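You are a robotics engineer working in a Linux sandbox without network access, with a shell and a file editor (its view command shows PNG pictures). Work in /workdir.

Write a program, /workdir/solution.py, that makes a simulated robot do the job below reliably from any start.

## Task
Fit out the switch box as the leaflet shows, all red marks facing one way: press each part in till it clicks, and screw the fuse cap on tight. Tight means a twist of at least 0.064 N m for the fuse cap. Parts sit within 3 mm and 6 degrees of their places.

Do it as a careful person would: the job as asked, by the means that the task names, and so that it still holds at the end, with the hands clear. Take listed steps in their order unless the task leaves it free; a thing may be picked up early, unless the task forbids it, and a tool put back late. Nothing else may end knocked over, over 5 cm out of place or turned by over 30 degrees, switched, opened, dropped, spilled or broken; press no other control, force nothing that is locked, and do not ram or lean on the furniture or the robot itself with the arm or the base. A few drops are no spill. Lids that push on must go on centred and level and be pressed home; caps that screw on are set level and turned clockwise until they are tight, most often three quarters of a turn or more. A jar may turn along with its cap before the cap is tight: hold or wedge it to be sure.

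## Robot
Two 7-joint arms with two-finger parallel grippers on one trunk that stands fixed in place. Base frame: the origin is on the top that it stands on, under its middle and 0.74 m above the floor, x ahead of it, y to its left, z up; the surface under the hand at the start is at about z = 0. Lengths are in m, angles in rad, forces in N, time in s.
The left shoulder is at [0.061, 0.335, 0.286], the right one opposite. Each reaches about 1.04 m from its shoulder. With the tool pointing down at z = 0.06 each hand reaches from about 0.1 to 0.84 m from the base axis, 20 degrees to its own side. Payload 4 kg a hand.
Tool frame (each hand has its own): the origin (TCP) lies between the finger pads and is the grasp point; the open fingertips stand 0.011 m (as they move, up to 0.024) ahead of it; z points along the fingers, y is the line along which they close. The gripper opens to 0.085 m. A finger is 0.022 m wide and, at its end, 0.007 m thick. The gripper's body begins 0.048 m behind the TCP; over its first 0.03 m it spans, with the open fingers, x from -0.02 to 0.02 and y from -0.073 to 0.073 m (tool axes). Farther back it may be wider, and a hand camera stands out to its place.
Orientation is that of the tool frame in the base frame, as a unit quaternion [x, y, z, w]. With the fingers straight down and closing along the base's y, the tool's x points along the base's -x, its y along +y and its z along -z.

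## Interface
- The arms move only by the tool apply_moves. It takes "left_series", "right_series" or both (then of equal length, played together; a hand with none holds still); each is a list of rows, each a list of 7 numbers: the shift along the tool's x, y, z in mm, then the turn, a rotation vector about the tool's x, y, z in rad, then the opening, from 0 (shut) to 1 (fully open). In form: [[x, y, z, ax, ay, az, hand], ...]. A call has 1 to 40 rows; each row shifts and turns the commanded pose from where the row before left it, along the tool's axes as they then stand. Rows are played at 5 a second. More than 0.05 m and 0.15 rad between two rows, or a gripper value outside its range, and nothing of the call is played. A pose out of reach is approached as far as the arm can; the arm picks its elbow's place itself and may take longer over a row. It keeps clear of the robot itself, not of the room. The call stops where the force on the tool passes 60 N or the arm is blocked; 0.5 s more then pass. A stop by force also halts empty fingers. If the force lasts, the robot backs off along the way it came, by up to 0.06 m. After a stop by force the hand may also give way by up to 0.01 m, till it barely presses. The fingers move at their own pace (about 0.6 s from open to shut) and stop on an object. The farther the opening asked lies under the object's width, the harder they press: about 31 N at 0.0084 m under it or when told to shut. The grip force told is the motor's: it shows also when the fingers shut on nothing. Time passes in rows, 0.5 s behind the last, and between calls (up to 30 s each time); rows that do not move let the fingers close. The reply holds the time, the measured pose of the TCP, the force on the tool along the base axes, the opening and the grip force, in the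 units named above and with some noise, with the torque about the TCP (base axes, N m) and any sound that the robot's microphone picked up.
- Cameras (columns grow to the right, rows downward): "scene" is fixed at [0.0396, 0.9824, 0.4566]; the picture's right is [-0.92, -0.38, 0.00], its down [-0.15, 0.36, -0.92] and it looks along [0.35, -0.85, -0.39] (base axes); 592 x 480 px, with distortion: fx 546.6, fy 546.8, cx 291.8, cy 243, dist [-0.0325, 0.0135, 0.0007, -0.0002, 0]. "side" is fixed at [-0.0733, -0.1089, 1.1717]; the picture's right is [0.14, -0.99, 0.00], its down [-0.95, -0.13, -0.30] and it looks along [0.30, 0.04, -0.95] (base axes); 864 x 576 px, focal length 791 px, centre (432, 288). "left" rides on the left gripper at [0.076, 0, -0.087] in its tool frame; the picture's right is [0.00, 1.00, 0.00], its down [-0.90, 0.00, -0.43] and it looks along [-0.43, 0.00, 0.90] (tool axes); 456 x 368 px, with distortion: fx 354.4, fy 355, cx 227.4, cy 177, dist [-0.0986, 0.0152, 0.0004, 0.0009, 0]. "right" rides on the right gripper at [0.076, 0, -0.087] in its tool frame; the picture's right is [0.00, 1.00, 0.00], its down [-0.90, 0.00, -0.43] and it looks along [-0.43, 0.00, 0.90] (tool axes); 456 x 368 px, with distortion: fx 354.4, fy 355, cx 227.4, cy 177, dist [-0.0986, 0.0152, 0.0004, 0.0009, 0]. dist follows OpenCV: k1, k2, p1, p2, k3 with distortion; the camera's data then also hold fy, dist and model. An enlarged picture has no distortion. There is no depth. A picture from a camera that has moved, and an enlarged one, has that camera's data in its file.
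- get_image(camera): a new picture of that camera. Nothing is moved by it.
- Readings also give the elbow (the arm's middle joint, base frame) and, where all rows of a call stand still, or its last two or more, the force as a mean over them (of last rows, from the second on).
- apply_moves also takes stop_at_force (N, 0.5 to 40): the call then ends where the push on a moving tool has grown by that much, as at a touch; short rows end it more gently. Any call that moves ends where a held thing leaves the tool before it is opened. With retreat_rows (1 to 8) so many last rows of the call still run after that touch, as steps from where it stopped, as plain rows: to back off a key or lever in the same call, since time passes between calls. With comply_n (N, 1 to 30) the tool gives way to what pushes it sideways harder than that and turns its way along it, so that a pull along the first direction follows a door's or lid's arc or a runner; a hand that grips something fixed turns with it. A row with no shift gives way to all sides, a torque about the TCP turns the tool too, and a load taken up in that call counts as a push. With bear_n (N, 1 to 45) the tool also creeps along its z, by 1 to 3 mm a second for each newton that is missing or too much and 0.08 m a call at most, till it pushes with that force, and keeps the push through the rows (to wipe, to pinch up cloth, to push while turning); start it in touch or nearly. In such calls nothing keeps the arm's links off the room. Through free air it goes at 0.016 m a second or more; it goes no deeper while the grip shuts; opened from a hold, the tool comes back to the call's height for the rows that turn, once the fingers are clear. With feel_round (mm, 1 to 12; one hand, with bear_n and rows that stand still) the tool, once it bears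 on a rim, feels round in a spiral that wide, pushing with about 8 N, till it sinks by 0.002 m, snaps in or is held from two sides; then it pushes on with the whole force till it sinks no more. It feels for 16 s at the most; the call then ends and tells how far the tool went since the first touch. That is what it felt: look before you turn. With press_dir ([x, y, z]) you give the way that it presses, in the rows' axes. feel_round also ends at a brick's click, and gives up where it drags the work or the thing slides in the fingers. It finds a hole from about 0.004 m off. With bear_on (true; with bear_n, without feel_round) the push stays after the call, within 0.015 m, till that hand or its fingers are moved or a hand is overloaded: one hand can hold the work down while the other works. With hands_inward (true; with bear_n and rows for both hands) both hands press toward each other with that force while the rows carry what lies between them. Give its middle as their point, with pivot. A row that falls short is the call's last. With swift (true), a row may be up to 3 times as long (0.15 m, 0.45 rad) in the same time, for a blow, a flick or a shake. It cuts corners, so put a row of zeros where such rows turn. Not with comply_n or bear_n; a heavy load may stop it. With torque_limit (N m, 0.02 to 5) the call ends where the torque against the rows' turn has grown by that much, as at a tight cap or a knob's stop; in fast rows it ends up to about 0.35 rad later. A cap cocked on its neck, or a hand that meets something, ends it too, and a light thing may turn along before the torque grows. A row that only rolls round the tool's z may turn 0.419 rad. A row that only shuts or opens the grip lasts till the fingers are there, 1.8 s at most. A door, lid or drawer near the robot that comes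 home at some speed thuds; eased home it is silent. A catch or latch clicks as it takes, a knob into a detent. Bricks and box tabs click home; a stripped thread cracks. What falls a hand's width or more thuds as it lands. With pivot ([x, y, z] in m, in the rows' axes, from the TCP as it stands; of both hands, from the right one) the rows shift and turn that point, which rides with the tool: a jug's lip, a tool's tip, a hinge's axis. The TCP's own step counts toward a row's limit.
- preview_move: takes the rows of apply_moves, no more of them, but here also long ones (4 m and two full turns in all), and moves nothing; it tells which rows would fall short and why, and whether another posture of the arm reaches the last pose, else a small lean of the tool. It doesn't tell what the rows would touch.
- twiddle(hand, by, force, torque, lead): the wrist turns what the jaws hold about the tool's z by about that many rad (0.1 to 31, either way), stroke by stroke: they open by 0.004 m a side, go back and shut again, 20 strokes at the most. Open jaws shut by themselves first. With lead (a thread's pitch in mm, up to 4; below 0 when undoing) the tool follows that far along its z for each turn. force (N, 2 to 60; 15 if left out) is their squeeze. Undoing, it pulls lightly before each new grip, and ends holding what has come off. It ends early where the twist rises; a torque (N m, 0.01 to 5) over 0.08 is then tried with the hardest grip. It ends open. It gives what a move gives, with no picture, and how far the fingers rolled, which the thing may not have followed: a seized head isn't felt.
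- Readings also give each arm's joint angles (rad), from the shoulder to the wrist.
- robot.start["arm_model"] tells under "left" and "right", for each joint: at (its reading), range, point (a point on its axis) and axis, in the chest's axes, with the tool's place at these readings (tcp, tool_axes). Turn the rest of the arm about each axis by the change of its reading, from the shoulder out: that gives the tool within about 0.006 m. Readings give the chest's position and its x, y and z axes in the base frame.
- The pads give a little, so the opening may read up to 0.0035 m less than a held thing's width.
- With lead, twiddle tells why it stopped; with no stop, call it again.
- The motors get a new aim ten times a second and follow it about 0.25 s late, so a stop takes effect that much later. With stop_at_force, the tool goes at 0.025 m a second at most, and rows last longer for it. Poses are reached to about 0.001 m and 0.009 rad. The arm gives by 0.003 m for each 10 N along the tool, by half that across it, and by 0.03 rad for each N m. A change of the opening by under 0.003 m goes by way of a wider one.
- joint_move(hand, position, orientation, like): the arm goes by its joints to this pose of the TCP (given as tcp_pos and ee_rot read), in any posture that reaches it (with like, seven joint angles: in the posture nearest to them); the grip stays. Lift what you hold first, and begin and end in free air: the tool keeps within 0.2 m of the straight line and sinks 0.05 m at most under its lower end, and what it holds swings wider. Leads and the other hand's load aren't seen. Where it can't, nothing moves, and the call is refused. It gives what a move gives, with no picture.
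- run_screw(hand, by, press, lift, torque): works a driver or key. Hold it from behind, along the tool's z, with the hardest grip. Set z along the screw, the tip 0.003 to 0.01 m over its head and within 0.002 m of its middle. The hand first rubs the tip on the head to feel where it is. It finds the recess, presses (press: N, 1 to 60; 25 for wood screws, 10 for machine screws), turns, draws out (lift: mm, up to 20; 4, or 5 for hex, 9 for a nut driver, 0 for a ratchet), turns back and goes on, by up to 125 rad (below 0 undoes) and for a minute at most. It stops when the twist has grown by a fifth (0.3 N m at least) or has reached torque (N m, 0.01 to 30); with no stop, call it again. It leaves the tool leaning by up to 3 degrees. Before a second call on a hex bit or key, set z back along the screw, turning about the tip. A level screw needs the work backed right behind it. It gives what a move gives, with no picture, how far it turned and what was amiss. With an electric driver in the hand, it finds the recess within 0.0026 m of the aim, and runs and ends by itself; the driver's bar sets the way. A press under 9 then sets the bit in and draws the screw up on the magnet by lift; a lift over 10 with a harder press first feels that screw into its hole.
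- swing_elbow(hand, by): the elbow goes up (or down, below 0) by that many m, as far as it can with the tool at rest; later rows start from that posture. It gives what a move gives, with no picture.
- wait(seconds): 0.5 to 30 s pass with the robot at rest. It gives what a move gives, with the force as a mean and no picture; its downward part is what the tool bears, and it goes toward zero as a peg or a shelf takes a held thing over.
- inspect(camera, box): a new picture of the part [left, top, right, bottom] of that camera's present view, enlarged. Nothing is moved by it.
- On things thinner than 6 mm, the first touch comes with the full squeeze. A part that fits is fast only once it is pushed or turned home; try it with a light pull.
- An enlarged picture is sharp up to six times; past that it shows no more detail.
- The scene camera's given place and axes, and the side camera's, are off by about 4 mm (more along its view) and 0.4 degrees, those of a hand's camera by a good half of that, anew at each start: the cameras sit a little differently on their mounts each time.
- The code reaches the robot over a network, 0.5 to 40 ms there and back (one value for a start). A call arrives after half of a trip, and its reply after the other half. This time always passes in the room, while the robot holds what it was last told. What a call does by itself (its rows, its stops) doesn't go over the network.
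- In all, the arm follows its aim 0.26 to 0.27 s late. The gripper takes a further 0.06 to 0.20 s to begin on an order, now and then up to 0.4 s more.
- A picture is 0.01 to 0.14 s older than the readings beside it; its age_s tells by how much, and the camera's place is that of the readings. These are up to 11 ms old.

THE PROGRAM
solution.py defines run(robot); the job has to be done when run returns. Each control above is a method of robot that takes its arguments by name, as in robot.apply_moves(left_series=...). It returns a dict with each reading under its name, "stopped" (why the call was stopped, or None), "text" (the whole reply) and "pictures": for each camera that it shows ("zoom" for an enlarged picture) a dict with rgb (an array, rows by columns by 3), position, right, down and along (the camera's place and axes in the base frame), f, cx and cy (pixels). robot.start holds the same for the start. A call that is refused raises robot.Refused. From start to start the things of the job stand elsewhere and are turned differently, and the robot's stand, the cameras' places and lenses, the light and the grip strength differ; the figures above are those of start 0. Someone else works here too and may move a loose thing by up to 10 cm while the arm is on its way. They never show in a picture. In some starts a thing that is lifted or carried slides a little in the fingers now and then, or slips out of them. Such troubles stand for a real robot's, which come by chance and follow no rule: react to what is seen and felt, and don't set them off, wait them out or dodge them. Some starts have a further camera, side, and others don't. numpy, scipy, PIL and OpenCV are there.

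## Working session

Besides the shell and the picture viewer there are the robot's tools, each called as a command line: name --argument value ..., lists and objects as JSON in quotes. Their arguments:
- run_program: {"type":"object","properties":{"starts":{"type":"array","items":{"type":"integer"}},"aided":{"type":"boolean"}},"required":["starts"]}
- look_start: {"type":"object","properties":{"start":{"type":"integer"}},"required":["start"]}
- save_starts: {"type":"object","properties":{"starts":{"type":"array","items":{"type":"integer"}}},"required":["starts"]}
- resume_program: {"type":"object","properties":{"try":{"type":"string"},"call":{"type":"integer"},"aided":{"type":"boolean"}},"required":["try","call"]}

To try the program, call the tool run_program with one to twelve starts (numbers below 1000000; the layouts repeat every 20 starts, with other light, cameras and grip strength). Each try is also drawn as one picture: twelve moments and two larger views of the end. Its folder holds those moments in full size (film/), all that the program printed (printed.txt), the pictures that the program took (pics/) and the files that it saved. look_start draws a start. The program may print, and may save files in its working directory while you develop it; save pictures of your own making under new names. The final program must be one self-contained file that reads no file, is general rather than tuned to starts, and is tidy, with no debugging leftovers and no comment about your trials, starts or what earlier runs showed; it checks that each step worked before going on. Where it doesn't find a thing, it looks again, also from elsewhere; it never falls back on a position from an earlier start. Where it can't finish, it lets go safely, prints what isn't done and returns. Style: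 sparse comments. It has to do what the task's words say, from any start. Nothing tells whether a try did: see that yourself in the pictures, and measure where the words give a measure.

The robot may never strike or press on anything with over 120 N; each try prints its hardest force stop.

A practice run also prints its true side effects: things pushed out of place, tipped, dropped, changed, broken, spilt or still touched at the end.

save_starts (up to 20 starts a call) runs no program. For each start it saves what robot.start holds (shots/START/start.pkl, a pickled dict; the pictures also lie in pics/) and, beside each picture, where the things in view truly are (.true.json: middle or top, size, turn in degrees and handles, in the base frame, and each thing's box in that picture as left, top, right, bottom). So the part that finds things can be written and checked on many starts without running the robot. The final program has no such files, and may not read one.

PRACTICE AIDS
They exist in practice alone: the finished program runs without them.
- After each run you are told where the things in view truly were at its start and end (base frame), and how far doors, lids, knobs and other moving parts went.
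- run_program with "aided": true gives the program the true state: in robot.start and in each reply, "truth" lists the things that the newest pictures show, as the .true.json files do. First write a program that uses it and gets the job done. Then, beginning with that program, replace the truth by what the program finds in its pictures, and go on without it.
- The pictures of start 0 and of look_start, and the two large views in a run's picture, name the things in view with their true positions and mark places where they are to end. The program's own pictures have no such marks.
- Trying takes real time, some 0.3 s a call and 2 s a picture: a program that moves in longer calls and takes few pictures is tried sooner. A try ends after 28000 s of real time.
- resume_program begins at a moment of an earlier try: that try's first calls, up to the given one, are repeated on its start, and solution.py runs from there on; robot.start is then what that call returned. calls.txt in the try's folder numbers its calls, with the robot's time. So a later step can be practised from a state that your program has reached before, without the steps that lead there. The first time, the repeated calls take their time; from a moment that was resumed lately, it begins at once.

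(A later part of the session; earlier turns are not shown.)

```bash
cd /workdir && cat src/see.py src/kin.py src/arm.py src/room.py
```

```text
from hand import *

PARTS = {'pilot lamp': 1, 'narrow switch': 2, 'three-pin socket': 1, 'fan regulator': 1, 'fuse holder': 1, 'two-pin socket': 1,
         'wide switch': 1, 'frame': 2, 'fuse': 1, 'knob': 1, 'fuse cap': 1, 'adaptor': 1, 'night lamp': 1}
FREE = (0.004, 0.004, 0.004, 0.15, 0.15, 0.15)
LEVEL = (0.004, 0.004, 0.003, 1e-4, 1e-4, 0.1)
FINE = (2, 1.2, 0.7, 0.5)


class Thing:
    def __init__(self, kind, T, fit=1.0):
        self.kind, self.shape, self.T, self.fit = kind, SHAPES[kind], T, fit
        self.worth, self.views, self.failed = 0, [], []

    @property
    def middle(self):
        return apply(self.T, self.shape.middle)

    @property
    def corners(self):
        return apply(self.T, self.shape.corners)

    @property
    def upright(self):
        return self.T[2, 2] > 0.996

    @property
    def sure(self):
        return self.fit > (0.66 if len(self.views) > 1 else 0.8 if self.upright else 1)

    def failures(self, arm, G):
        """How often a grasp like each of G has gone wrong with this arm."""
        return sum((np.abs(self.T @ G - T)[:, :3, :3].max((1, 2)) < 0.3) * 1.0 for by, T in self.failed if by is arm)


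def judged(kind, T, views, slack, axes=np.eye(3)):
    """The thing of this kind that fits the pictures best near pose T."""
    T = refine(SHAPES[kind], views, T, slack, FINE, axes)
    fit, area, share = verdict(SHAPES[kind], views, T)
    thing = Thing(kind, T, fit * min(1, 0.4 + 0.7 * share))
    thing.worth, thing.views = (fit - 0.55) * area, views
    return thing


def bare(view):
    wood, blue, brown = (LIKENESS[view.colour, PAINT[p]] for p in ('wood', 'blue', 'brown'))
    seam = np.minimum(*(cv2.dilate(m, np.ones((5, 5))) for m in (wood, blue))) > 0.5
    return seam | (wood + blue > 0.3) & (brown < 0.7)


def unclaimed(view, things):
    free = view.open > 0
    for thing in things:
        if thing.kind != 'tray':
            margin = 0.012 if thing.kind == 'leaflet' else 0.003
            claimed = view.cover(thing.shape, thing.T, 1 + int(margin * view.f / view.eye[2]))
            if thing.kind == 'rack':
                claimed &= LIKENESS[:, [PAINT[p] for p in ('cream', 'red', 'green', 'yellow', 'brown')]].max(1)[view.colour] < 0.95
            free &= ~claimed
    return free


def blobs(view, things, table, framing):
    """Pixels of each patch that no known thing explains: frame-coloured ones, or all others."""
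    size = int(np.clip(0.003 * view.f / view.eye[2], 2, 9))
    odd = ~bare(view) & unclaimed(view, things) & ((LIKENESS[view.colour, PAINT['brown']] > 0.7) == framing)
    odd = cv2.morphologyEx(np.uint8(odd), cv2.MORPH_OPEN, np.ones((size, size)))
    _, label = cv2.connectedComponents(cv2.dilate(odd, np.ones((size * (12 if framing else 1),) * 2)))
    label *= odd
    for k in 1 + np.argsort(-np.bincount(label.ravel())[1:]):
        uv = np.argwhere(label == k)[:, ::-1].astype(float)
        P = view.ground(uv, 0.02)
        inside = ((P[:, :2] > table[0] + 0.01) & (P[:, :2] < table[1] - 0.01)).all(1)
        if inside.sum() / view.scale(P.mean(0)) ** 2 > (300 if framing else 50) * MM ** 2 and inside.mean() > 0.5:
            yield P[inside]


def guesses(views, P, kinds, upright):
    """Likely kinds and poses of what shows at the points P in the first view."""
    found = []
    for kind in kinds:
        shape, step = SHAPES[kind], 0.003 if kind == 'fuse' else 0.005
        places = views[0].ground(views[0].project(P), 0.004 + shape.middle[2]) * (X + Y) + 0.002 * Z
        if kind == 'frame':
            places = (places[::len(P) // 100 + 1, None] + np.r_[level(ring(0.027, 16), 0), level(ring(0.027, 16), 0.009)]).reshape(-1, 3)
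        places = np.unique((places / [step, step, MM]).round(), axis=0) * [step, step, MM]
        standing = upright or kind == 'frame'
        T, score = search(shape, views, resting(shape, turns(shape, step, standing), places), step, standing)
        found += [(s / shape.radius, kind, guess) for s, guess in zip(score, T)]
    return [guess[1:] for guess in sorted(found, key=lambda guess: -guess[0])[:10]]


def identify(views, P, kinds, earlier=None):
    """The thing that best explains what shows at the points P, standing if it can be."""
    found = []
    for upright, slack in ((True, LEVEL), (False, FREE)):
        things = [judged(kind, T, views, slack) for kind, T in guesses(views, P, kinds, upright)]
        if earlier and earlier.upright == upright:
            things.append(judged(earlier.kind, earlier.T, views, slack))
            things[-1].worth += 0.03 * abs(things[-1].worth)
        best = max(things, key=lambda thing: thing.worth)
        if best.shape.symmetry == 1:
            things += [judged(best.kind, best.T @ pose(rot(Z, k * np.pi / 2)), views, slack) for k in (1, 2, 3)]
        found.append(max(things, key=lambda thing: thing.worth))
        if found[0].fit > 0.8:
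            break
    return found[-1] if found[-1].fit > found[0].fit + 0.03 else found[0]


def striped(T, view):
    """The knob's pose turned to where its red stripe points."""
    face = np.c_[np.mgrid[-13:13:0.2, -13:13:0.2].reshape(2, -1).T * MM, np.full(130 ** 2, 0.0169)]
    red = face[LIKENESS[view.pick(view.colour, apply(T, face)), PAINT['red']] > 0.5, :2]
    if len(red) < 300:
        return T
    axis = np.linalg.eigh(np.cov(red.T))[1][:, 1]
    x, y = axis * np.sign(axis @ red.mean(0))
    return T @ pose(rot(Z, np.arctan2(-x, y)))


def twins(shape, T, fine=False):
    """The poses in which the shape looks as at T."""
    n = 360 if fine and shape.symmetry > 2 else shape.symmetry
    return np.array([T @ pose(R) for R in rot(Z, np.arange(n) * 2 * np.pi / n)])
from geom import *


class Chain:
    """Kinematics of one arm, for many postures at once."""

    def __init__(self, model, chest):
        self.range = np.array(model['range'])
        self.axis, self.point = np.array(model['axis'], float), np.array(model['point']) + chest
        self.axis /= np.linalg.norm(self.axis, axis=1)[:, None]
        self.tool = pose(Rot.from_matrix(np.array(model['tool_axes']).T).as_matrix(), np.array(model['tcp']) + chest)
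        links = self.links(-np.array([model['at']]))[0]
        self.point = np.einsum('jab,jb->ja', links[:, :3, :3], self.point) + links[:, :3, 3]
        self.axis = np.einsum('jab,jb->ja', links[:, :3, :3], self.axis)
        self.tool = links[6] @ self.tool
        self.sign = np.sign(self.axis[:, 1] + self.axis[:, 2])
        self.shoulder = np.r_[self.point[0, :2], self.point[1, 2]]
        self.upper, self.fore, self.hand = np.diff([*self.point[[1, 3, 5], 2], self.tool[2, 3]])

    def links(self, q):
        out, T = np.empty((len(q), 7, 4, 4)), np.eye(4)
        for j in range(7):
            E = np.tile(np.eye(4), (len(q), 1, 1))
            E[:, :3, :3] = rot(self.axis[j], q[:, j])
            E[:, :3, 3] = self.point[j] - E[:, :3, :3] @ self.point[j]
            out[:, j] = T = T @ E
        return out

    def solve(self, T):
        """Elbow-up postures for tool poses T, and which of them are valid."""
        Y, Z = np.eye(3)[1:]
        w = T[:, :3, 3] - self.hand * T[:, :3, 2] - self.shoulder
        d = np.linalg.norm(w, axis=1)
        a, b = self.upper, self.fore
        q = np.zeros((len(T), 7))
        q[:, 0] = np.arctan2(w[:, 1], w[:, 0])
        q[:, 3] = np.arccos(np.clip((d * d - a * a - b * b) / (2 * a * b), -0.9, 0.99))
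        q[:, 1] = np.arccos(w[:, 2] / d) - np.arctan2(b * np.sin(q[:, 3]), a + b * np.cos(q[:, 3]))
        W = (rot(Z, q[:, 0]) @ rot(Y, q[:, 1] + q[:, 3])).transpose(0, 2, 1) @ T[:, :3, :3] @ self.tool[:3, :3].T
        q[:, 4] = np.arctan(W[:, 1, 2] / (W[:, 0, 2] + 1e-12))
        W = rot(Z, -q[:, 4]) @ W
        q[:, 5] = np.arctan2(W[:, 0, 2], W[:, 2, 2])
        q[:, 6] = np.arctan2(W[:, 1, 0], W[:, 1, 1])
        q *= self.sign
        for _ in range(5):
            L = self.links(q)
            now = L[:, 6] @ self.tool
            err = np.c_[T[:, :3, 3] - now[:, :3, 3],
                        0.3 * Rot.from_matrix(T[:, :3, :3] @ now[:, :3, :3].transpose(0, 2, 1)).as_rotvec()]
            ax = np.einsum('njab,jb->nja', L[:, :, :3, :3], self.axis)
            pt = np.einsum('njab,jb->nja', L[:, :, :3, :3], self.point) + L[:, :, :3, 3]
            J = np.concatenate([np.cross(ax, now[:, None, :3, 3] - pt), 0.3 * ax], 2)
            q += (J @ np.linalg.solve(J.transpose(0, 2, 1) @ J + 1e-5 * np.eye(6), err[..., None]))[..., 0]
        q[:, 6] = (q[:, 6] + np.pi) % (2 * np.pi) - np.pi
        ok = (np.linalg.norm(err, axis=1) < 1e-3) & (q > self.range[:, 0] + 0.04).all(1) & (q < self.range[:, 1] - 0.04).all(1)
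        return q, ok
from see import *
from kin import *

STILL = [0, 0, 0, 0, 0, 0]
# Balls that cover an arm: shares of foot, shoulder, elbow, wrist and TCP, and radius.
BALLS = np.array([[1 - s, s, 0, 0, 0, 0.055] for s in (0.2, 0.45, 0.7, 1)] + [[0, 1 - s, s, 0, 0, 0.06] for s in np.arange(1, 7) / 6]
                 + [[0, 0, 1 - s, s, 0, 0.055] for s in np.arange(1, 6) / 5] + [[0, 0, 0, 1 - s, s, 0.05] for s in (0.2, 0.4)]
                 + [[0, 0, 0, 0.35, 0.65, 0.11], [0, 0, 0, 0.05, 0.95, 0.07]])


class Trouble(Exception):
    pass


class Arm:
    """One arm with its gripper and camera."""

    def __init__(self, robot, hand, readings):
        self.robot, self.hand, self.readings = robot, hand, readings
        self.chain = Chain(robot.start['arm_model'][hand], np.array(robot.start['chest position']))
        self.lens = robot.start['pictures'][hand]
        self.camera, self.mount = inv(self.T) @ View(self.lens).given, np.eye(4)
        self.aim, self.opening, self.held, self.grasp, self.home = self.T, WIDEST, None, None, None

    def read(self, name):
        return np.array(self.readings[f'{self.hand}_{name}'])

    @property
    def T(self):
        return pose(Rot.from_quat(self.read('ee_rot')).as_matrix(), self.read('tcp_pos'))

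    @property
    def q(self):
        return self.read('joint angles')

    @property
    def gap(self):
        return float(self.read('finger_gap'))

    def call(self, control, **arguments):
        """Runs a control, counts the latches heard to take or give, and tells why it stopped, if it did."""
        try:
            reply = getattr(self.robot, control)(**arguments)
        except self.robot.Refused as refusal:
            raise Trouble(f'{control} refused: {refusal}') from None
        self.readings.update(reply)
        heard = ' '.join(line for line in reply['text'].splitlines() if line.startswith('heard'))
        self.readings['clicks'] += heard.count('snap') - heard.count('pop')
        if self.held:
            self.held.T = self.T @ inv(self.grasp)
        return reply['stopped']

    def rows(self, rows, **options):
        series = [[*map(float, row), self.opening / WIDEST] for row in rows]
        stopped = self.call('apply_moves', **{f'{self.hand}_series': series}, **options)
        for row in rows:
            self.aim = self.aim @ pose(Rot.from_rotvec(row[3:]).as_matrix(), np.array(row[:3]) * MM)
        if stopped or 'bear_n' in options:
            self.aim = self.T
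        return stopped

    def line(self, T, step=0.03, **options):
        D = inv(self.aim) @ T
        turn = rotvec(D[:3, :3])
        n = min(int(max(np.linalg.norm(D[:3, 3]) / step, np.linalg.norm(turn) / 0.14)) + 1, 40)
        return self.rows([[*Rot.from_rotvec(-turn * i / n).apply(D[:3, 3]) / n / MM, *turn / n] for i in range(n)], **options)

    def grip(self, opening):
        if opening != self.opening:
            self.opening = float(np.clip(opening, 0, WIDEST))
            self.rows([STILL])

    def go(self, T, q=None):
        if q is None:
            (q,), (valid,) = self.chain.solve(T[None])
            if not valid:
                raise Trouble('out of reach')
        stopped = self.call('joint_move', hand=self.hand, position=T[:3, 3].tolist(), like=q.tolist(),
                            orientation=Rot.from_matrix(T[:3, :3]).as_quat().tolist())
        self.aim = self.T if stopped else T
        if stopped:
            raise Trouble(stopped)

    def picture(self, P=None, pad=0):
        """An undistorted picture of the whole view, or an enlarged one of the points P."""
        size = np.array(self.lens['rgb'].shape[1::-1])
        low, high = np.zeros(2), size
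        if P is not None:
            c = apply(inv(self.T @ self.camera @ self.mount), P)
            x = np.clip(c[:, :2] / c[:, 2:], -1, 1)
            uv = x * (1 + self.lens.get('dist', [0])[0] * (x ** 2).sum(1, keepdims=True)) * self.lens['f'] + [self.lens['cx'], self.lens['cy']]
            pad = pad / c[:, 2].mean() * self.lens['f']
            low, high = np.clip(uv.min(0) - pad, 0, size - 40), np.clip(uv.max(0) + pad, 40, size)
        return View(self.robot.inspect(camera=self.hand, box=[int(v) for v in (*low, *high)])['pictures']['zoom'], self.mount)

    def body(self, q):
        """The centres of the arm's balls and the tool's poses in postures q."""
        L = self.chain.links(q)
        T = L[:, 6] @ self.chain.tool
        joints = [L[:, j, :3, :3] @ self.chain.point[j] + L[:, j, :3, 3] for j in (1, 3, 5)]
        return BALLS[:, :5] @ np.stack([joints[0] * (X + Y), *joints, T[:, :3, 3]], 1), T

    def outline(self):
        """Points on the gripper and on what it holds, in the tool's frame."""
        cloud = gripper(self.gap).cloud
        return np.r_[cloud, apply(inv(self.grasp), self.held.shape.corners)] if self.held else cloud
from arm import *

HIGH = 0.125
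SHELF_DEPTH, SHELF_HEIGHT = 0.25, 0.75


def carried(T, P):
    return P @ T[..., :3, :3].swapaxes(-1, -2) + T[..., None, :3, 3]


def backed(T, distance):
    return T @ pose(p=-distance * Z)


def lifted(T, height):
    T = T.copy()
    T[..., 2, 3] += height
    return T


def aloft(T, outline):
    """The tool's poses raised till hand and load pass over all that lies on the table."""
    return lifted(T, np.maximum(HIGH - carried(T, outline)[..., 2].min(-1), 0))


class Room:
    """What stands where, and how the arms get about in it."""

    def __init__(self, robot):
        self.readings = dict(robot.start, clicks=0)
        self.arms = [Arm(robot, hand, self.readings) for hand in ('left', 'right')]
        self.things = [Thing('trunk', np.eye(4))] + [Thing('arm base', pose(p=arm.chain.shoulder * (X + Y))) for arm in self.arms]
        self.table, self.box, self.active = np.array([[-1.0, -1], [1, 1]]), None, self.arms[0]

    def of(self, *kinds):
        return [thing for thing in self.things if thing.kind in kinds]

    def other(self, arm):
        return self.arms[arm is self.arms[0]]

    def spare(self, arm, q, outline):
        """For each posture, the least distance from walls, tall things and the robot itself."""
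        other = self.other(arm)
        balls, T = arm.body(q)
        P = np.concatenate([balls[:, 5:-2], carried(T, outline)], 1)
        r = np.r_[BALLS[5:-2, 5], np.zeros(len(outline))]
        x, y, z = np.moveaxis(P, 2, 0)
        (_, right), (back, left) = self.table
        room = [back - 0.01 - x, y - right - 0.01, left + 0.05 - y, np.maximum(back - SHELF_DEPTH - x, SHELF_HEIGHT - z), z - 0.05 + (r == 0)]
        for thing in self.of('leaflet', 'trunk'):
            room.append(thing.shape.distance(apply(inv(thing.T), P.reshape(-1, 3))).reshape(x.shape))
        there = other.body((other.q if other.home is None else other.home[1])[None])[0][0]
        room.append((np.linalg.norm(P[:, :, None] - there, axis=3) - BALLS[:, 5]).min(2))
        room.append((np.linalg.norm(P[:, :, None] - balls[:, None, :8], axis=3) - BALLS[:8, 5]).min(2) - 0.015 + (np.arange(len(r)) < 8))
        return (np.min(room, 0) - r).min(1)

    def clearance(self, T, gap, skip=None):
        """The least distance of the gripper at pose T from the table and the things on it."""
        hand = gripper(gap)
        points = apply(T, hand.cloud)
        least = points[:, 2].min()
        for thing in self.things:
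            if thing is not skip and thing.fit > 0.5 and np.linalg.norm(thing.middle - T[:3, 3]) < thing.shape.radius + 0.26:
                P = apply(inv(T) @ thing.T, thing.shape.cloud)
                P = P[((P > hand.corners.min(0) - 0.01) & (P < hand.corners.max(0) + 0.01)).all(1)]
                near = points[np.linalg.norm(points - thing.middle, axis=1) < thing.shape.radius + 0.01]
                least = min(least, hand.distance(P).min(initial=1), thing.shape.distance(apply(inv(thing.T), near)).min(initial=1))
        return least

    def routes(self, arm, T):
        """Clear ways by the joints to pose T, shortest first, as lists of poses with their postures."""
        outline, start = arm.outline(), arm.q
        poses = np.array([arm.T, T] + [lifted(end, h) for end in (arm.T, T) for h in (0.08, 0.18)])
        q, valid = arm.chain.solve(poses)
        if not valid[1]:
            raise Trouble('out of reach')
        q[0], valid[0] = start, True
        hubs = np.tile(arm.chain.solve(pose(DOWN, arm.chain.shoulder + [0.3, 0, 0.04])[None])[0], (9, 1))
        hubs[:, 0], hubs[:, 6] = np.linspace(-2, 2, 9), q[:2, 6].mean()
        q, poses = np.r_[q[valid], hubs], np.r_[poses[valid], arm.body(hubs)[1]]
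        length = np.abs(q[:, None] - q).max(2) + 0.3
        need = min(0.02, self.spare(arm, q[:2], outline).min() - 0.003)
        floor = min(HIGH, carried(poses[:2], outline)[..., 2].min()) - 0.02

        @functools.lru_cache(None)
        def clear(i, j):
            way = np.linspace(q[i], q[j], int(length[i, j] / 0.08))
            P = carried(arm.body(way)[1], outline)
            bow = np.linalg.norm(P[:, 0] - np.linspace(P[0, 0], P[-1, 0], len(P)), axis=1).max()
            return bow < 0.19 and P[..., 2].min() > max(floor, P[[0, -1], :, 2].min() - 0.045) and self.spare(arm, way, outline).min() > need

        ways = [(0, *via, 1) for n in range(4) for via in itertools.permutations(range(2, len(q)), n)]
        for way in sorted(ways, key=lambda way: length[way[:-1], way[1:]].sum()):
            if all(map(clear, way, way[1:])):
                yield [(poses[i], q[i]) for i in way[1:]]

    def rise(self, arm):
        T = aloft(arm.aim, arm.outline())
        if T[2, 3] > arm.aim[2, 3] + 0.003 and arm.line(T):
            raise Trouble(arm.readings['stopped'])

    def move(self, arm, T):
        self.rise(arm)
        for way in self.routes(arm, T):
            for step in way:
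                arm.go(*step)
            return
        raise Trouble('no clear way')

    def park(self, arm):
        if arm.home is not None and np.abs(arm.q - arm.home[1]).max() > 0.1:
            self.move(arm, arm.home[0])

    def travel(self, arm, T):
        """Brings the tool to T from above, with the other arm out of the way."""
        self.park(self.other(arm))
        self.active = arm
        above = aloft(T, arm.outline())
        self.move(arm, above)
        if above[2, 3] > T[2, 3] + 0.001:
            arm.go(T)

    def choose_homes(self):
        for arm, side in zip(self.arms, (1, -1)):
            R = rot(Z, side * np.linspace(0, 1.6, 17))
            T = np.array([pose(turn @ rot(Z, np.pi) @ DOWN, arm.chain.shoulder + turn @ [0.26, 0, 0.04]) for turn in R])
            q, valid = arm.chain.solve(T)
            away = np.minimum(np.linalg.norm(T[:, :2, 3] - self.box.middle[:2], axis=1), 0.5) - 0.001 * np.arange(len(T))
            k = np.argmax(away - 10 * np.maximum(0.04 - self.spare(arm, q, arm.outline()), 0) - 10 * ~valid)
            arm.home = T[k], q[k]
```

```bash
cd /workdir && cat src/plan.py src/scout.py
```

```text
from room import *

# Heights of the grip above the foot (mm), and the most that the tool may lean while it fits the part (degrees).
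HOLDS = {kind: ([25], 20) for kind in PARTS} | {'frame': ([8.5], 20), 'fuse': ([25.5], 90), 'knob': ([9.5], 20), 'fuse cap': ([12.5, 17.5], 0),
                                                  'adaptor': ([32.5, 39], 60), 'night lamp': ([26.5, 31], 60)}
LEANS = np.radians([0, -8, 8, -16, 16, *range(30, 181, 15), *range(-165, -20, 15)])
ROUND = ('fuse', 'knob', 'fuse cap')
STAND_OFF = 0.1


def width(part, grasp):
    return np.ptp(part.shape.corners @ grasp[..., :3, 1].T, axis=0)


def grasps(part):
    """Tool poses in the part's frame that grip it, and how little each is to be liked."""
    level_turn = np.arctan2(part.T[2, 1], part.T[2, 0]) if part.T[2, 2] < 0.99 else 0
    turns_about = level_turn + np.arange(12) * np.pi / 6 if part.kind in ROUND else np.arange(4) * np.pi / 2
    heights, found = HOLDS[part.kind][0], []
    for A, lean in itertools.product(rot(Z, turns_about), LEANS):
        along, across = np.ptp(part.shape.corners @ A[:, :2], axis=0)
        R = A @ rot(Y, lean) @ DOWN
        if across < 0.07 and part.T[2, :3] @ R[:, 2] < 0.05:
            for height, (depth, dislike), aside in itertools.product(heights, ((4.5, 0), (2.5, 0.4), (8, 0.3)), [0] if part.kind in ROUND else range(-2, 3)):
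                p = height * MM * Z + A[:, 0] * aside * along / 10 + R[:, 2] * (depth * MM - tip(across))
                found.append((pose(R, p), dislike + 0.3 * abs(aside) + abs(lean) + 0.08 * (height - heights[0])))
    return map(np.array, zip(*found))


def strain(arm, T, back):
    """How awkward it is to work at each tool pose and to come to it from back along the tool; infinite if it can't be done."""
    cost, i = np.full(len(T), np.inf), np.flatnonzero(T[:, 2, 2] < 0.05)
    if len(i):
        stations = np.array([T[i], lifted(T[i], 0.11), backed(T[i], back), aloft(backed(T[i], back), gripper(WIDEST).corners)])
        q, valid = arm.chain.solve(stations.reshape(-1, 4, 4))
        q, valid = q.reshape(4, -1, 7), valid.reshape(4, -1).all(0)
        slack = np.minimum(q - arm.chain.range[:, 0], arm.chain.range[:, 1] - q)
        slack[..., 3] = np.minimum(slack[..., 3], q[..., 3] - 0.35)
        awkward = np.arccos(-T[i, 2, 2].clip(-1, 1)) + 2 * np.maximum(0.25 - slack.min((0, 2)), 0) + 0.05 * np.abs(q[0, :, 6])
        cost[i] = np.where(valid & (np.ptp(q, axis=0).max(1) < 1), awkward, np.inf)
    return cost


class Planner:
    """Chooses the arm, the grasp and where a part is put."""

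    def __init__(self, room):
        self.room = room

    def free(self, arm, T, gap, back):
        q = arm.chain.solve(np.array([T, backed(T, back), aloft(backed(T, back), gripper(WIDEST).corners)]))[0]
        return self.room.spare(arm, q[:1], gripper(gap).cloud)[0] > 0 and self.room.spare(arm, q[1:], gripper(WIDEST).cloud).min() > 0.01

    def opening(self, part, grasp):
        """How wide to open the fingers for the grasp, and the room that this leaves."""
        T, across = part.T @ grasp, width(part, grasp)
        shut = min(self.room.clearance(T, across + 0.002, part), self.room.clearance(backed(T, STAND_OFF), WIDEST) - 0.005)
        if shut < 0:
            return across, shut
        return max(((gap, min(shut, self.room.clearance(T, gap))) for gap in across + np.array([0.02, 0.014, 0.008])), key=lambda o: min(o[1], 0.006))

    def can_put(self, arm, part, grasp, goal):
        T, across = goal @ grasp, width(part, grasp)
        return all(self.room.clearance(T, gap, part) > 0.0006 for gap in (across - 0.003, across + 0.007)) and self.free(arm, T, across, 0.05)

    def options(self, arms, part, G, cost, goals, goal_costs):
        """Arms, grasps and goals that are in reach, the best first."""
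        found = []
        for arm, arm_cost in zip(arms, cost):
            i = np.flatnonzero(np.isfinite(arm_cost))
            total = arm_cost[i, None] + goal_costs + strain(arm, (goals @ G[i, None]).reshape(-1, 4, 4), 0.05).reshape(len(i), len(goals))
            found += [(total[a, b], arm, i[a], goals[b]) for a, b in np.argwhere(np.isfinite(total))]
        return sorted(found, key=lambda option: option[0])

    def transfer(self, part, goals, goal_costs, fitting):
        """The best arm, grasp and goal to take the part to one of the goals, and their cost; None if there is no way."""
        G, dislike = grasps(part)
        if fitting:
            dislike[-G[:, 2, 2] < np.cos(np.radians(HOLDS[part.kind][1] + 1))] = np.inf
        cost = [dislike + strain(arm, part.T @ G, STAND_OFF) + 0.3 * (arm is not self.room.active) + part.failures(arm, G) for arm in self.room.arms]

        @functools.lru_cache(None)
        def tightness(arm, i):
            gap, room = self.opening(part, G[i])
            return max(0.004 - room, 0) / 0.004 if room > 0.0006 and self.free(arm, part.T @ G[i], gap, STAND_OFF) else np.inf

        best, least = None, np.inf
        for total, arm, i, goal in self.options(self.room.arms, part, G, cost, goals, goal_costs):
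            if total >= least:
                break
            if total + tightness(arm, i) < least and self.can_put(arm, part, G[i], goal):
                least = total + tightness(arm, i)
                best = arm, G[i], goal, least
        return best

    def goal(self, arm, goals, goal_costs):
        """The best of the goals for what the arm holds."""
        for _, _, _, goal in self.options([arm], arm.held, arm.grasp[None], np.zeros((1, 1)), goals, goal_costs):
            if self.can_put(arm, arm.held, arm.grasp, goal):
                return goal

    def stages(self, part, attitudes):
        """Poses in which the part can be put down on free ground that both arms reach, and their costs."""
        room = self.room
        spots = GROUND[::5, ::5].reshape(-1, 3)
        spots = spots[((spots[:, :2] > room.table[0] + 0.1) & (spots[:, :2] < room.table[1] - 0.1)).all(1)]
        taken = np.concatenate([apply(t.T, t.shape.cloud) for t in room.things if t is not part])
        space = cKDTree(taken[taken[:, 2] > 0.006, :2]).query(spots[:, :2])[0] - part.shape.radius
        reach = np.array([np.linalg.norm(spots[:, :2] - arm.chain.shoulder[:2], axis=1) for arm in room.arms])
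        cost = 5 * np.maximum(np.abs(reach - 0.46) - 0.17, 0).sum(0) + 10 * np.maximum(0.05 - space, 0) + np.where(space < 0.01, np.inf, 0)
        cost += np.linalg.norm(spots - room.box.middle, axis=1)
        goals, costs = [], []
        while len(goals) < 5 and np.isfinite(cost.min()):
            spot = spots[np.argmin(cost)]
            R = (rot(Z, np.arange(8) * np.pi / 4)[:, None] @ attitudes).reshape(-1, 3, 3)
            goals.append(resting(part.shape, R, spot[None] + 0.004 * Z * any(abs(apply(inv(t.T), spot)).max() < 0.155 for t in room.of('tray'))))
            costs.append(np.full(len(R), cost.min()))
            cost[np.linalg.norm(spots - spot, axis=1) < 0.1] = np.inf
        return np.reshape(goals, (-1, 4, 4)), np.ravel(costs)
from plan import *

LOOKS = 40
HELD = (0.001, 0.0002, 0.001, 0.003, 0.02, 0.003)


def around(p, radius):
    return p + np.concatenate([level(ring(r, 12), 0) for r in np.arange(0, radius, 0.004)])


class Scout:
    """Finds things with the hand cameras and keeps track of them."""

    def __init__(self, room):
        self.room, self.wanted = room, dict(PARTS)
        self.doubt()

    def doubt(self, spot=None):
        """Forgets which ground was seen bare, so that it is looked over anew, first round the spot."""
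        self.clear, self.odd, self.interest = np.zeros((3, *GROUND.shape[:2]), np.float32) + np.float32([0, 0, 1])[:, None, None]
        if spot is not None:
            self.odd += np.exp(-np.linalg.norm(GROUND - spot * (X + Y), axis=2) / 0.08)

    def look(self, arm, P=None, pad=0, at=None):
        """A picture in which all known things but the one looked at count as being in the way."""
        view = arm.picture(P, pad)
        others = [thing for thing in self.room.things + [arm.held] if thing and thing is not at and thing.fit > 0.6]
        view.blockers = [(gripper(arm.gap, False), arm.T, 0.001)] + [(thing.shape, thing.T, -0.0005) for thing in others]
        for shape, T, _ in view.blockers[:1] + [(t.shape, t.T, 0) for t in others if t.kind in ('trunk', 'arm base') or t is arm.held]:
            view.open[view.cover(shape, T, int(view.f / 100))] = 0
        return view

    def visit(self, spot, distance, arms=None, eyes=()):
        """Brings a camera to where it sees the spot well, from another side than the given eyes."""
        room, found, tries = self.room, [], 0
        R = np.array([rot(Z, turn) @ rot(Y, lean) @ DOWN for turn in np.arange(24) * np.pi / 12 for lean in (0, 0.25, -0.25)])
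        for arm in arms or room.arms:
            for far in (1, 1.25, 1.6):
                T = np.array([pose(r, spot - r @ (arm.camera[:3, 3] + arm.camera[:3, 2] * distance * far)) for r in R])
                T = aloft(T, arm.outline())
                q, valid = arm.chain.solve(T)
                eye = (T @ arm.camera)[:, :3, 3]
                cost = 0.3 * np.abs(q - arm.q).max(1) + 4 * np.arccos(-T[:, 2, 2].clip(-1, 1)) + 3 * (far - 1) + 1.5 * (arm is not room.active)
                cost += sum(3 * np.maximum(unit((eye - spot)[:, :2]) @ unit((other - spot)[:2]), 0) for other in eyes)
                found += [(cost[i], arm, T[i], q[i], eye[i]) for i in np.flatnonzero(valid)]
        target = spot + level(ring(0.03, 6), 0.01)
        for i, (cost, arm, T, q, eye) in enumerate(found):
            hidden = sum(t.shape.hides(apply(inv(t.T), target), apply(inv(t.T), eye)).mean() for t in room.of('leaflet', 'trunk', 'arm base'))
            found[i] = cost + 8 * hidden, arm, T, q
        for _, arm, T, q in sorted(found, key=lambda option: option[0]):
            if room.spare(arm, q[None], arm.outline())[0] > 0.025:
                try:
                    room.travel(arm, T)
                    return arm
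                except Trouble:
                    tries += 1
                    if tries > 3:
                        raise
        raise Trouble('no place to look from')

    def survey(self):
        """Looks all round with both hands and finds the table, the leaflet, the box and the trays."""
        room, views = self.room, {}
        for arm in room.arms:
            arm.line(lifted(arm.T, 0.36 - arm.T[2, 3]))
        for arm, y in zip(room.arms, (0.28, -0.25)):
            T = np.array([pose(R @ DOWN, (0.3, y, 0.36)) for R in rot(Z, np.arange(5) * np.pi / 2.5)])
            q, valid = arm.chain.solve(T)
            views[arm] = []
            for i in np.argsort(-q[:, 6] * arm.q[6]):
                if valid[i]:
                    room.move(arm, T[i])
                    views[arm].append(self.look(arm))
        every = sum(views.values(), [])
        room.table, top = find_table(every)
        leaflet = Thing('leaflet', find_leaflet(every, room.table, top))
        room.box = Thing('box', find_box(SHAPES['box'], every, GROUND[::5, ::5][self.inside()[::5, ::5]]))
        room.things += [leaflet, room.box]
        room.choose_homes()
        for arm in room.arms[::-1]:
            self.calibrate(arm)
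            for view in views[arm]:
                view.T = view.given @ arm.mount
        leaflet.T = refine(leaflet.shape, every, leaflet.T, FLAT, (8, 5, 3, 2))
        room.things += [Thing('tray', T) for T in find_trays(every)]
        if room.of('tray'):
            T = np.array([tray.T @ pose(R, 0.004 * Z) for tray in room.of('tray') for R in rot(Z, np.arange(4) * np.pi / 2)])
            rack = refine(SHAPES['rack'], every, search(SHAPES['rack'], every, T, 0.006, True, 2)[0][0], FLAT)
            room.things += [Thing('rack', rack), Thing('fuse', rack @ pose(p=FUSE_STAND * MM), 0.55)]
        for view in every:
            self.note(view)

    def calibrate(self, arm):
        """Measures how the arm's camera sits on its mount, by the box seen from all sides."""
        box = self.room.box
        for _ in range(4):
            views = []
            for distance in (0.42, 0.3, 0.42, 0.3):
                self.visit(box.middle, distance, [arm], [view.eye for view in views])
                views.append(self.look(arm, box.corners, 0.015, box))
            starts = [refine(box.shape, views, box.T @ pose(R), FLAT, (8, 5, 3)) for R in rot(Z, np.array([0, np.pi]))]
            T, mount = calibrate(box.shape, views, max(starts, key=lambda T: support(box.shape, views, T, 0.003)), FLAT)
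            if min(support(box.shape, [view], T)[0] for view in views) > BOX_SEEN:
                box.T, arm.mount = T, mount
                return
            self.find_box(arm)
        raise Trouble('the box was not made out')

    def find_box(self, arm):
        box, eyes = self.room.box, []
        for _ in range(3):
            self.visit(box.middle, 0.42, [arm], eyes)
            view = self.look(arm, at=box)
            eyes.append(view.eye)
            T = find_box(box.shape, [view], GROUND[::3, ::3][np.linalg.norm(GROUND[::3, ::3] - box.middle, axis=2) < 0.2])
            if support(box.shape, [view], T, 0.002)[0] > BOX_SEEN:
                box.T = T
                return
        raise Trouble('the box was not found')

    def track_box(self, arm, part=None):
        """Measures where the box stands now; finds it anew, from higher up, if it has been moved."""
        box = self.room.box
        view = self.look(arm, at=box)
        T = refine(box.shape, [view], box.T, (0.003, 0.003, 1e-4, 1e-4, 1e-4, 0.01))
        there = support(box.shape, [view], T)[0] > BOX_SEEN
        if there:
            box.T = T
        else:
            self.find_box(arm)
        return there

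    def track_held(self, arm):
        """Measures how the part sits in the fingers, in which it may have slid."""
        part, axes = arm.held, arm.T[:3, :3]
        view = self.look(arm, part.corners, 0.01, part)
        slides = np.array([arm.T @ pose(p=tip(arm.gap) * Z) @ pose(rot(Y, turn), (x, 0, z)) @ pose(p=-tip(arm.gap) * Z) @ inv(arm.grasp)
                           for x in np.arange(-8, 9, 2) * MM for z in np.arange(-4, 13, 2) * MM for turn in np.arange(-6, 7) * 0.08])
        stayed = judged(part.kind, part.T, [view], HELD, axes)
        slid = max((judged(part.kind, T, [view], np.multiply(HELD, [3, 1, 3, 1, 5, 1]), axes)
                    for T in slides[np.argsort(-rate(part.shape, view, slides, 0.002))[:8]]), key=lambda thing: thing.fit)
        seen = slid if slid.fit > stayed.fit + 0.06 else stayed
        part.T = striped(seen.T, view) if part.kind == 'knob' else seen.T
        arm.grasp = inv(part.T) @ arm.T

    def inside(self):
        return ((GROUND[..., :2] > self.room.table[0] + 0.01) & (GROUND[..., :2] < self.room.table[1] - 0.01)).all(2)

    def note(self, view):
        """Marks the ground that shows bare or odd, and drops parts that prove not to be there."""
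        room, ground = self.room, bare(view) & (view.open > 0)
        self.clear[view.pick(ground, GROUND)] = 1
        for part in room.of(*PARTS):
            if part.kind not in ('frame', 'fuse') and view.pick(ground, apply(part.T, part.shape.spot)).mean() > 0.75:
                room.things.remove(part)
        for framing in (True, False):
            for P in blobs(view, room.things, room.table, framing):
                self.odd[tuple(((P - GROUND[0, 0]) / CELL).round().astype(int).T[:2])] = 1

    def add(self, part):
        """Takes a part into the room, set level on what it stands on if it stands."""
        if part.kind in ('fuse', 'frame') and part.T[2, 2] < 0:
            part.T = part.T @ pose(rot(X, np.pi), 2 * part.shape.middle[2] * Z)
        view, foot = part.views[-1], apply(part.T, part.shape.cloud[part.shape.cloud[:, 2] < MM]) * (X + Y)
        for z in (0.054, 0.042, 0.011, 0.004, 0) if part.upright else ():
            under = [t.shape.distance(apply(inv(t.T), foot + (z - MM) * Z)).min() for t in self.room.of('tray', 'rack', 'box')]
            if abs(z - part.T[2, 3]) < 0.005 and (z == 0 or min(under) < 0):
                R = rot(Z, np.arctan2(part.T[1, 0], part.T[0, 0]))
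                middle = view.ground(view.project(part.middle), z + part.shape.middle[2])
                part.T = refine(part.shape, [view], pose(R, middle - R @ part.shape.middle), FLAT, FINE[1:])
                break
        if part.kind == 'knob':
            part.T = striped(part.T, view)
        self.room.things.append(part)

    def kinds(self, framing):
        return [kind for kind, count in self.wanted.items() if count and (kind == 'frame') == framing]

    def scan(self, arm):
        """Identifies whatever is new in the camera's view."""
        room, view = self.room, self.look(arm)
        self.note(view)
        whole = cv2.erode(np.uint8(~view.cover(*view.blockers[0][:2], int(view.f / 100))), np.ones((9, 9)), borderValue=0)
        for framing in (True, False):
            for P in blobs(view, room.things, room.table, framing) if self.kinds(framing) else ():
                if not framing and not view.pick(whole, P).all():
                    continue
                close, area = view if framing else self.look(arm, P, 0.03), view.scale(P.mean(0)) ** -2
                for _ in range(3):
                    part = identify([close], P, self.kinds(framing))
                    if part.fit < 0.4:
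                        break
                    self.add(part)
                    close, covered = close.without(part.shape, part.T), close.cover(part.shape, part.T, int(close.f / 150))
                    P = P[~close.pick(covered, P)]
                    if part.fit < 0.7 or len(P) * area < (300 if framing else 100) * MM ** 2:
                        break

    def examine(self, arm, part):
        """Looks closely at a part and puts what is really there in its place, if anything is."""
        view, kinds = self.look(arm, part.corners, 0.02, part), self.kinds(part.kind == 'frame')
        self.room.things.remove(part)
        P = apply(part.T, part.shape.spot) if part.kind == 'frame' else around(part.middle, 0.015)
        seen = identify([view], P, kinds, part)
        if not seen.sure and part.views:
            both = identify(part.views[-2:] + [view], P, kinds, part)
            if both.fit > seen.fit - 0.1 and verdict(both.shape, [view], both.T)[0] > 0.5:
                seen = both
        if seen.fit < 0.52:
            self.doubt(part.middle) if part.sure else None
            return None
        seen.failed = part.failed
        self.add(seen)
        if seen.kind == part.kind:
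            seen.T = min(twins(seen.shape, seen.T, True), key=lambda T: np.abs(T - part.T).sum())
        return seen

    def seek(self, counts):
        """Looks about till so many parts of each kind are known for sure; tells whether they are."""
        room = self.room
        for _ in range(LOOKS):
            missing = [kind for kind, count in counts.items() if sum(part.sure for part in room.of(kind)) < count]
            if not missing:
                return True
            unknown = self.inside() & (self.clear == 0)
            for thing in room.things:
                if thing.kind not in ('tray', 'rack'):
                    cells = ((thing.corners * (X + Y) - GROUND[0, 0]) / CELL)[:, 1::-1].round().astype(np.int32)
                    unknown &= cv2.dilate(cv2.fillConvexPoly(np.zeros(unknown.shape, np.uint8), cv2.convexHull(cells), 1), np.ones((7, 7))) == 0
            unknown = cv2.morphologyEx(np.uint8(unknown), cv2.MORPH_OPEN, np.ones((2, 2))) * self.interest
            odd, unseen = (cv2.GaussianBlur(m, (0, 0), 10) * 200 * np.pi for m in (unknown * self.odd, unknown))
            unsure = [part for part in room.of(*PARTS) if not part.sure and len(part.views) < 3]
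            if unsure and odd.max() < 8:
                part = max(unsure, key=lambda part: part.fit + (part.kind in missing))
                self.examine(self.visit(part.middle, 0.25, eyes=[view.eye for view in part.views]), part)
            elif unseen.max() > 8:
                spot = GROUND.reshape(-1, 3)[np.argmax(odd if odd.max() >= 8 else unseen)]
                self.interest *= 1 - 0.9 * np.exp(-(np.linalg.norm(GROUND - spot, axis=2) / 0.1) ** 4).astype(np.float32)
                self.scan(self.visit(spot, 0.34))
            else:
                room.things = [thing for thing in room.things if thing.kind not in PARTS or thing.sure]
                self.doubt()
        return False
```

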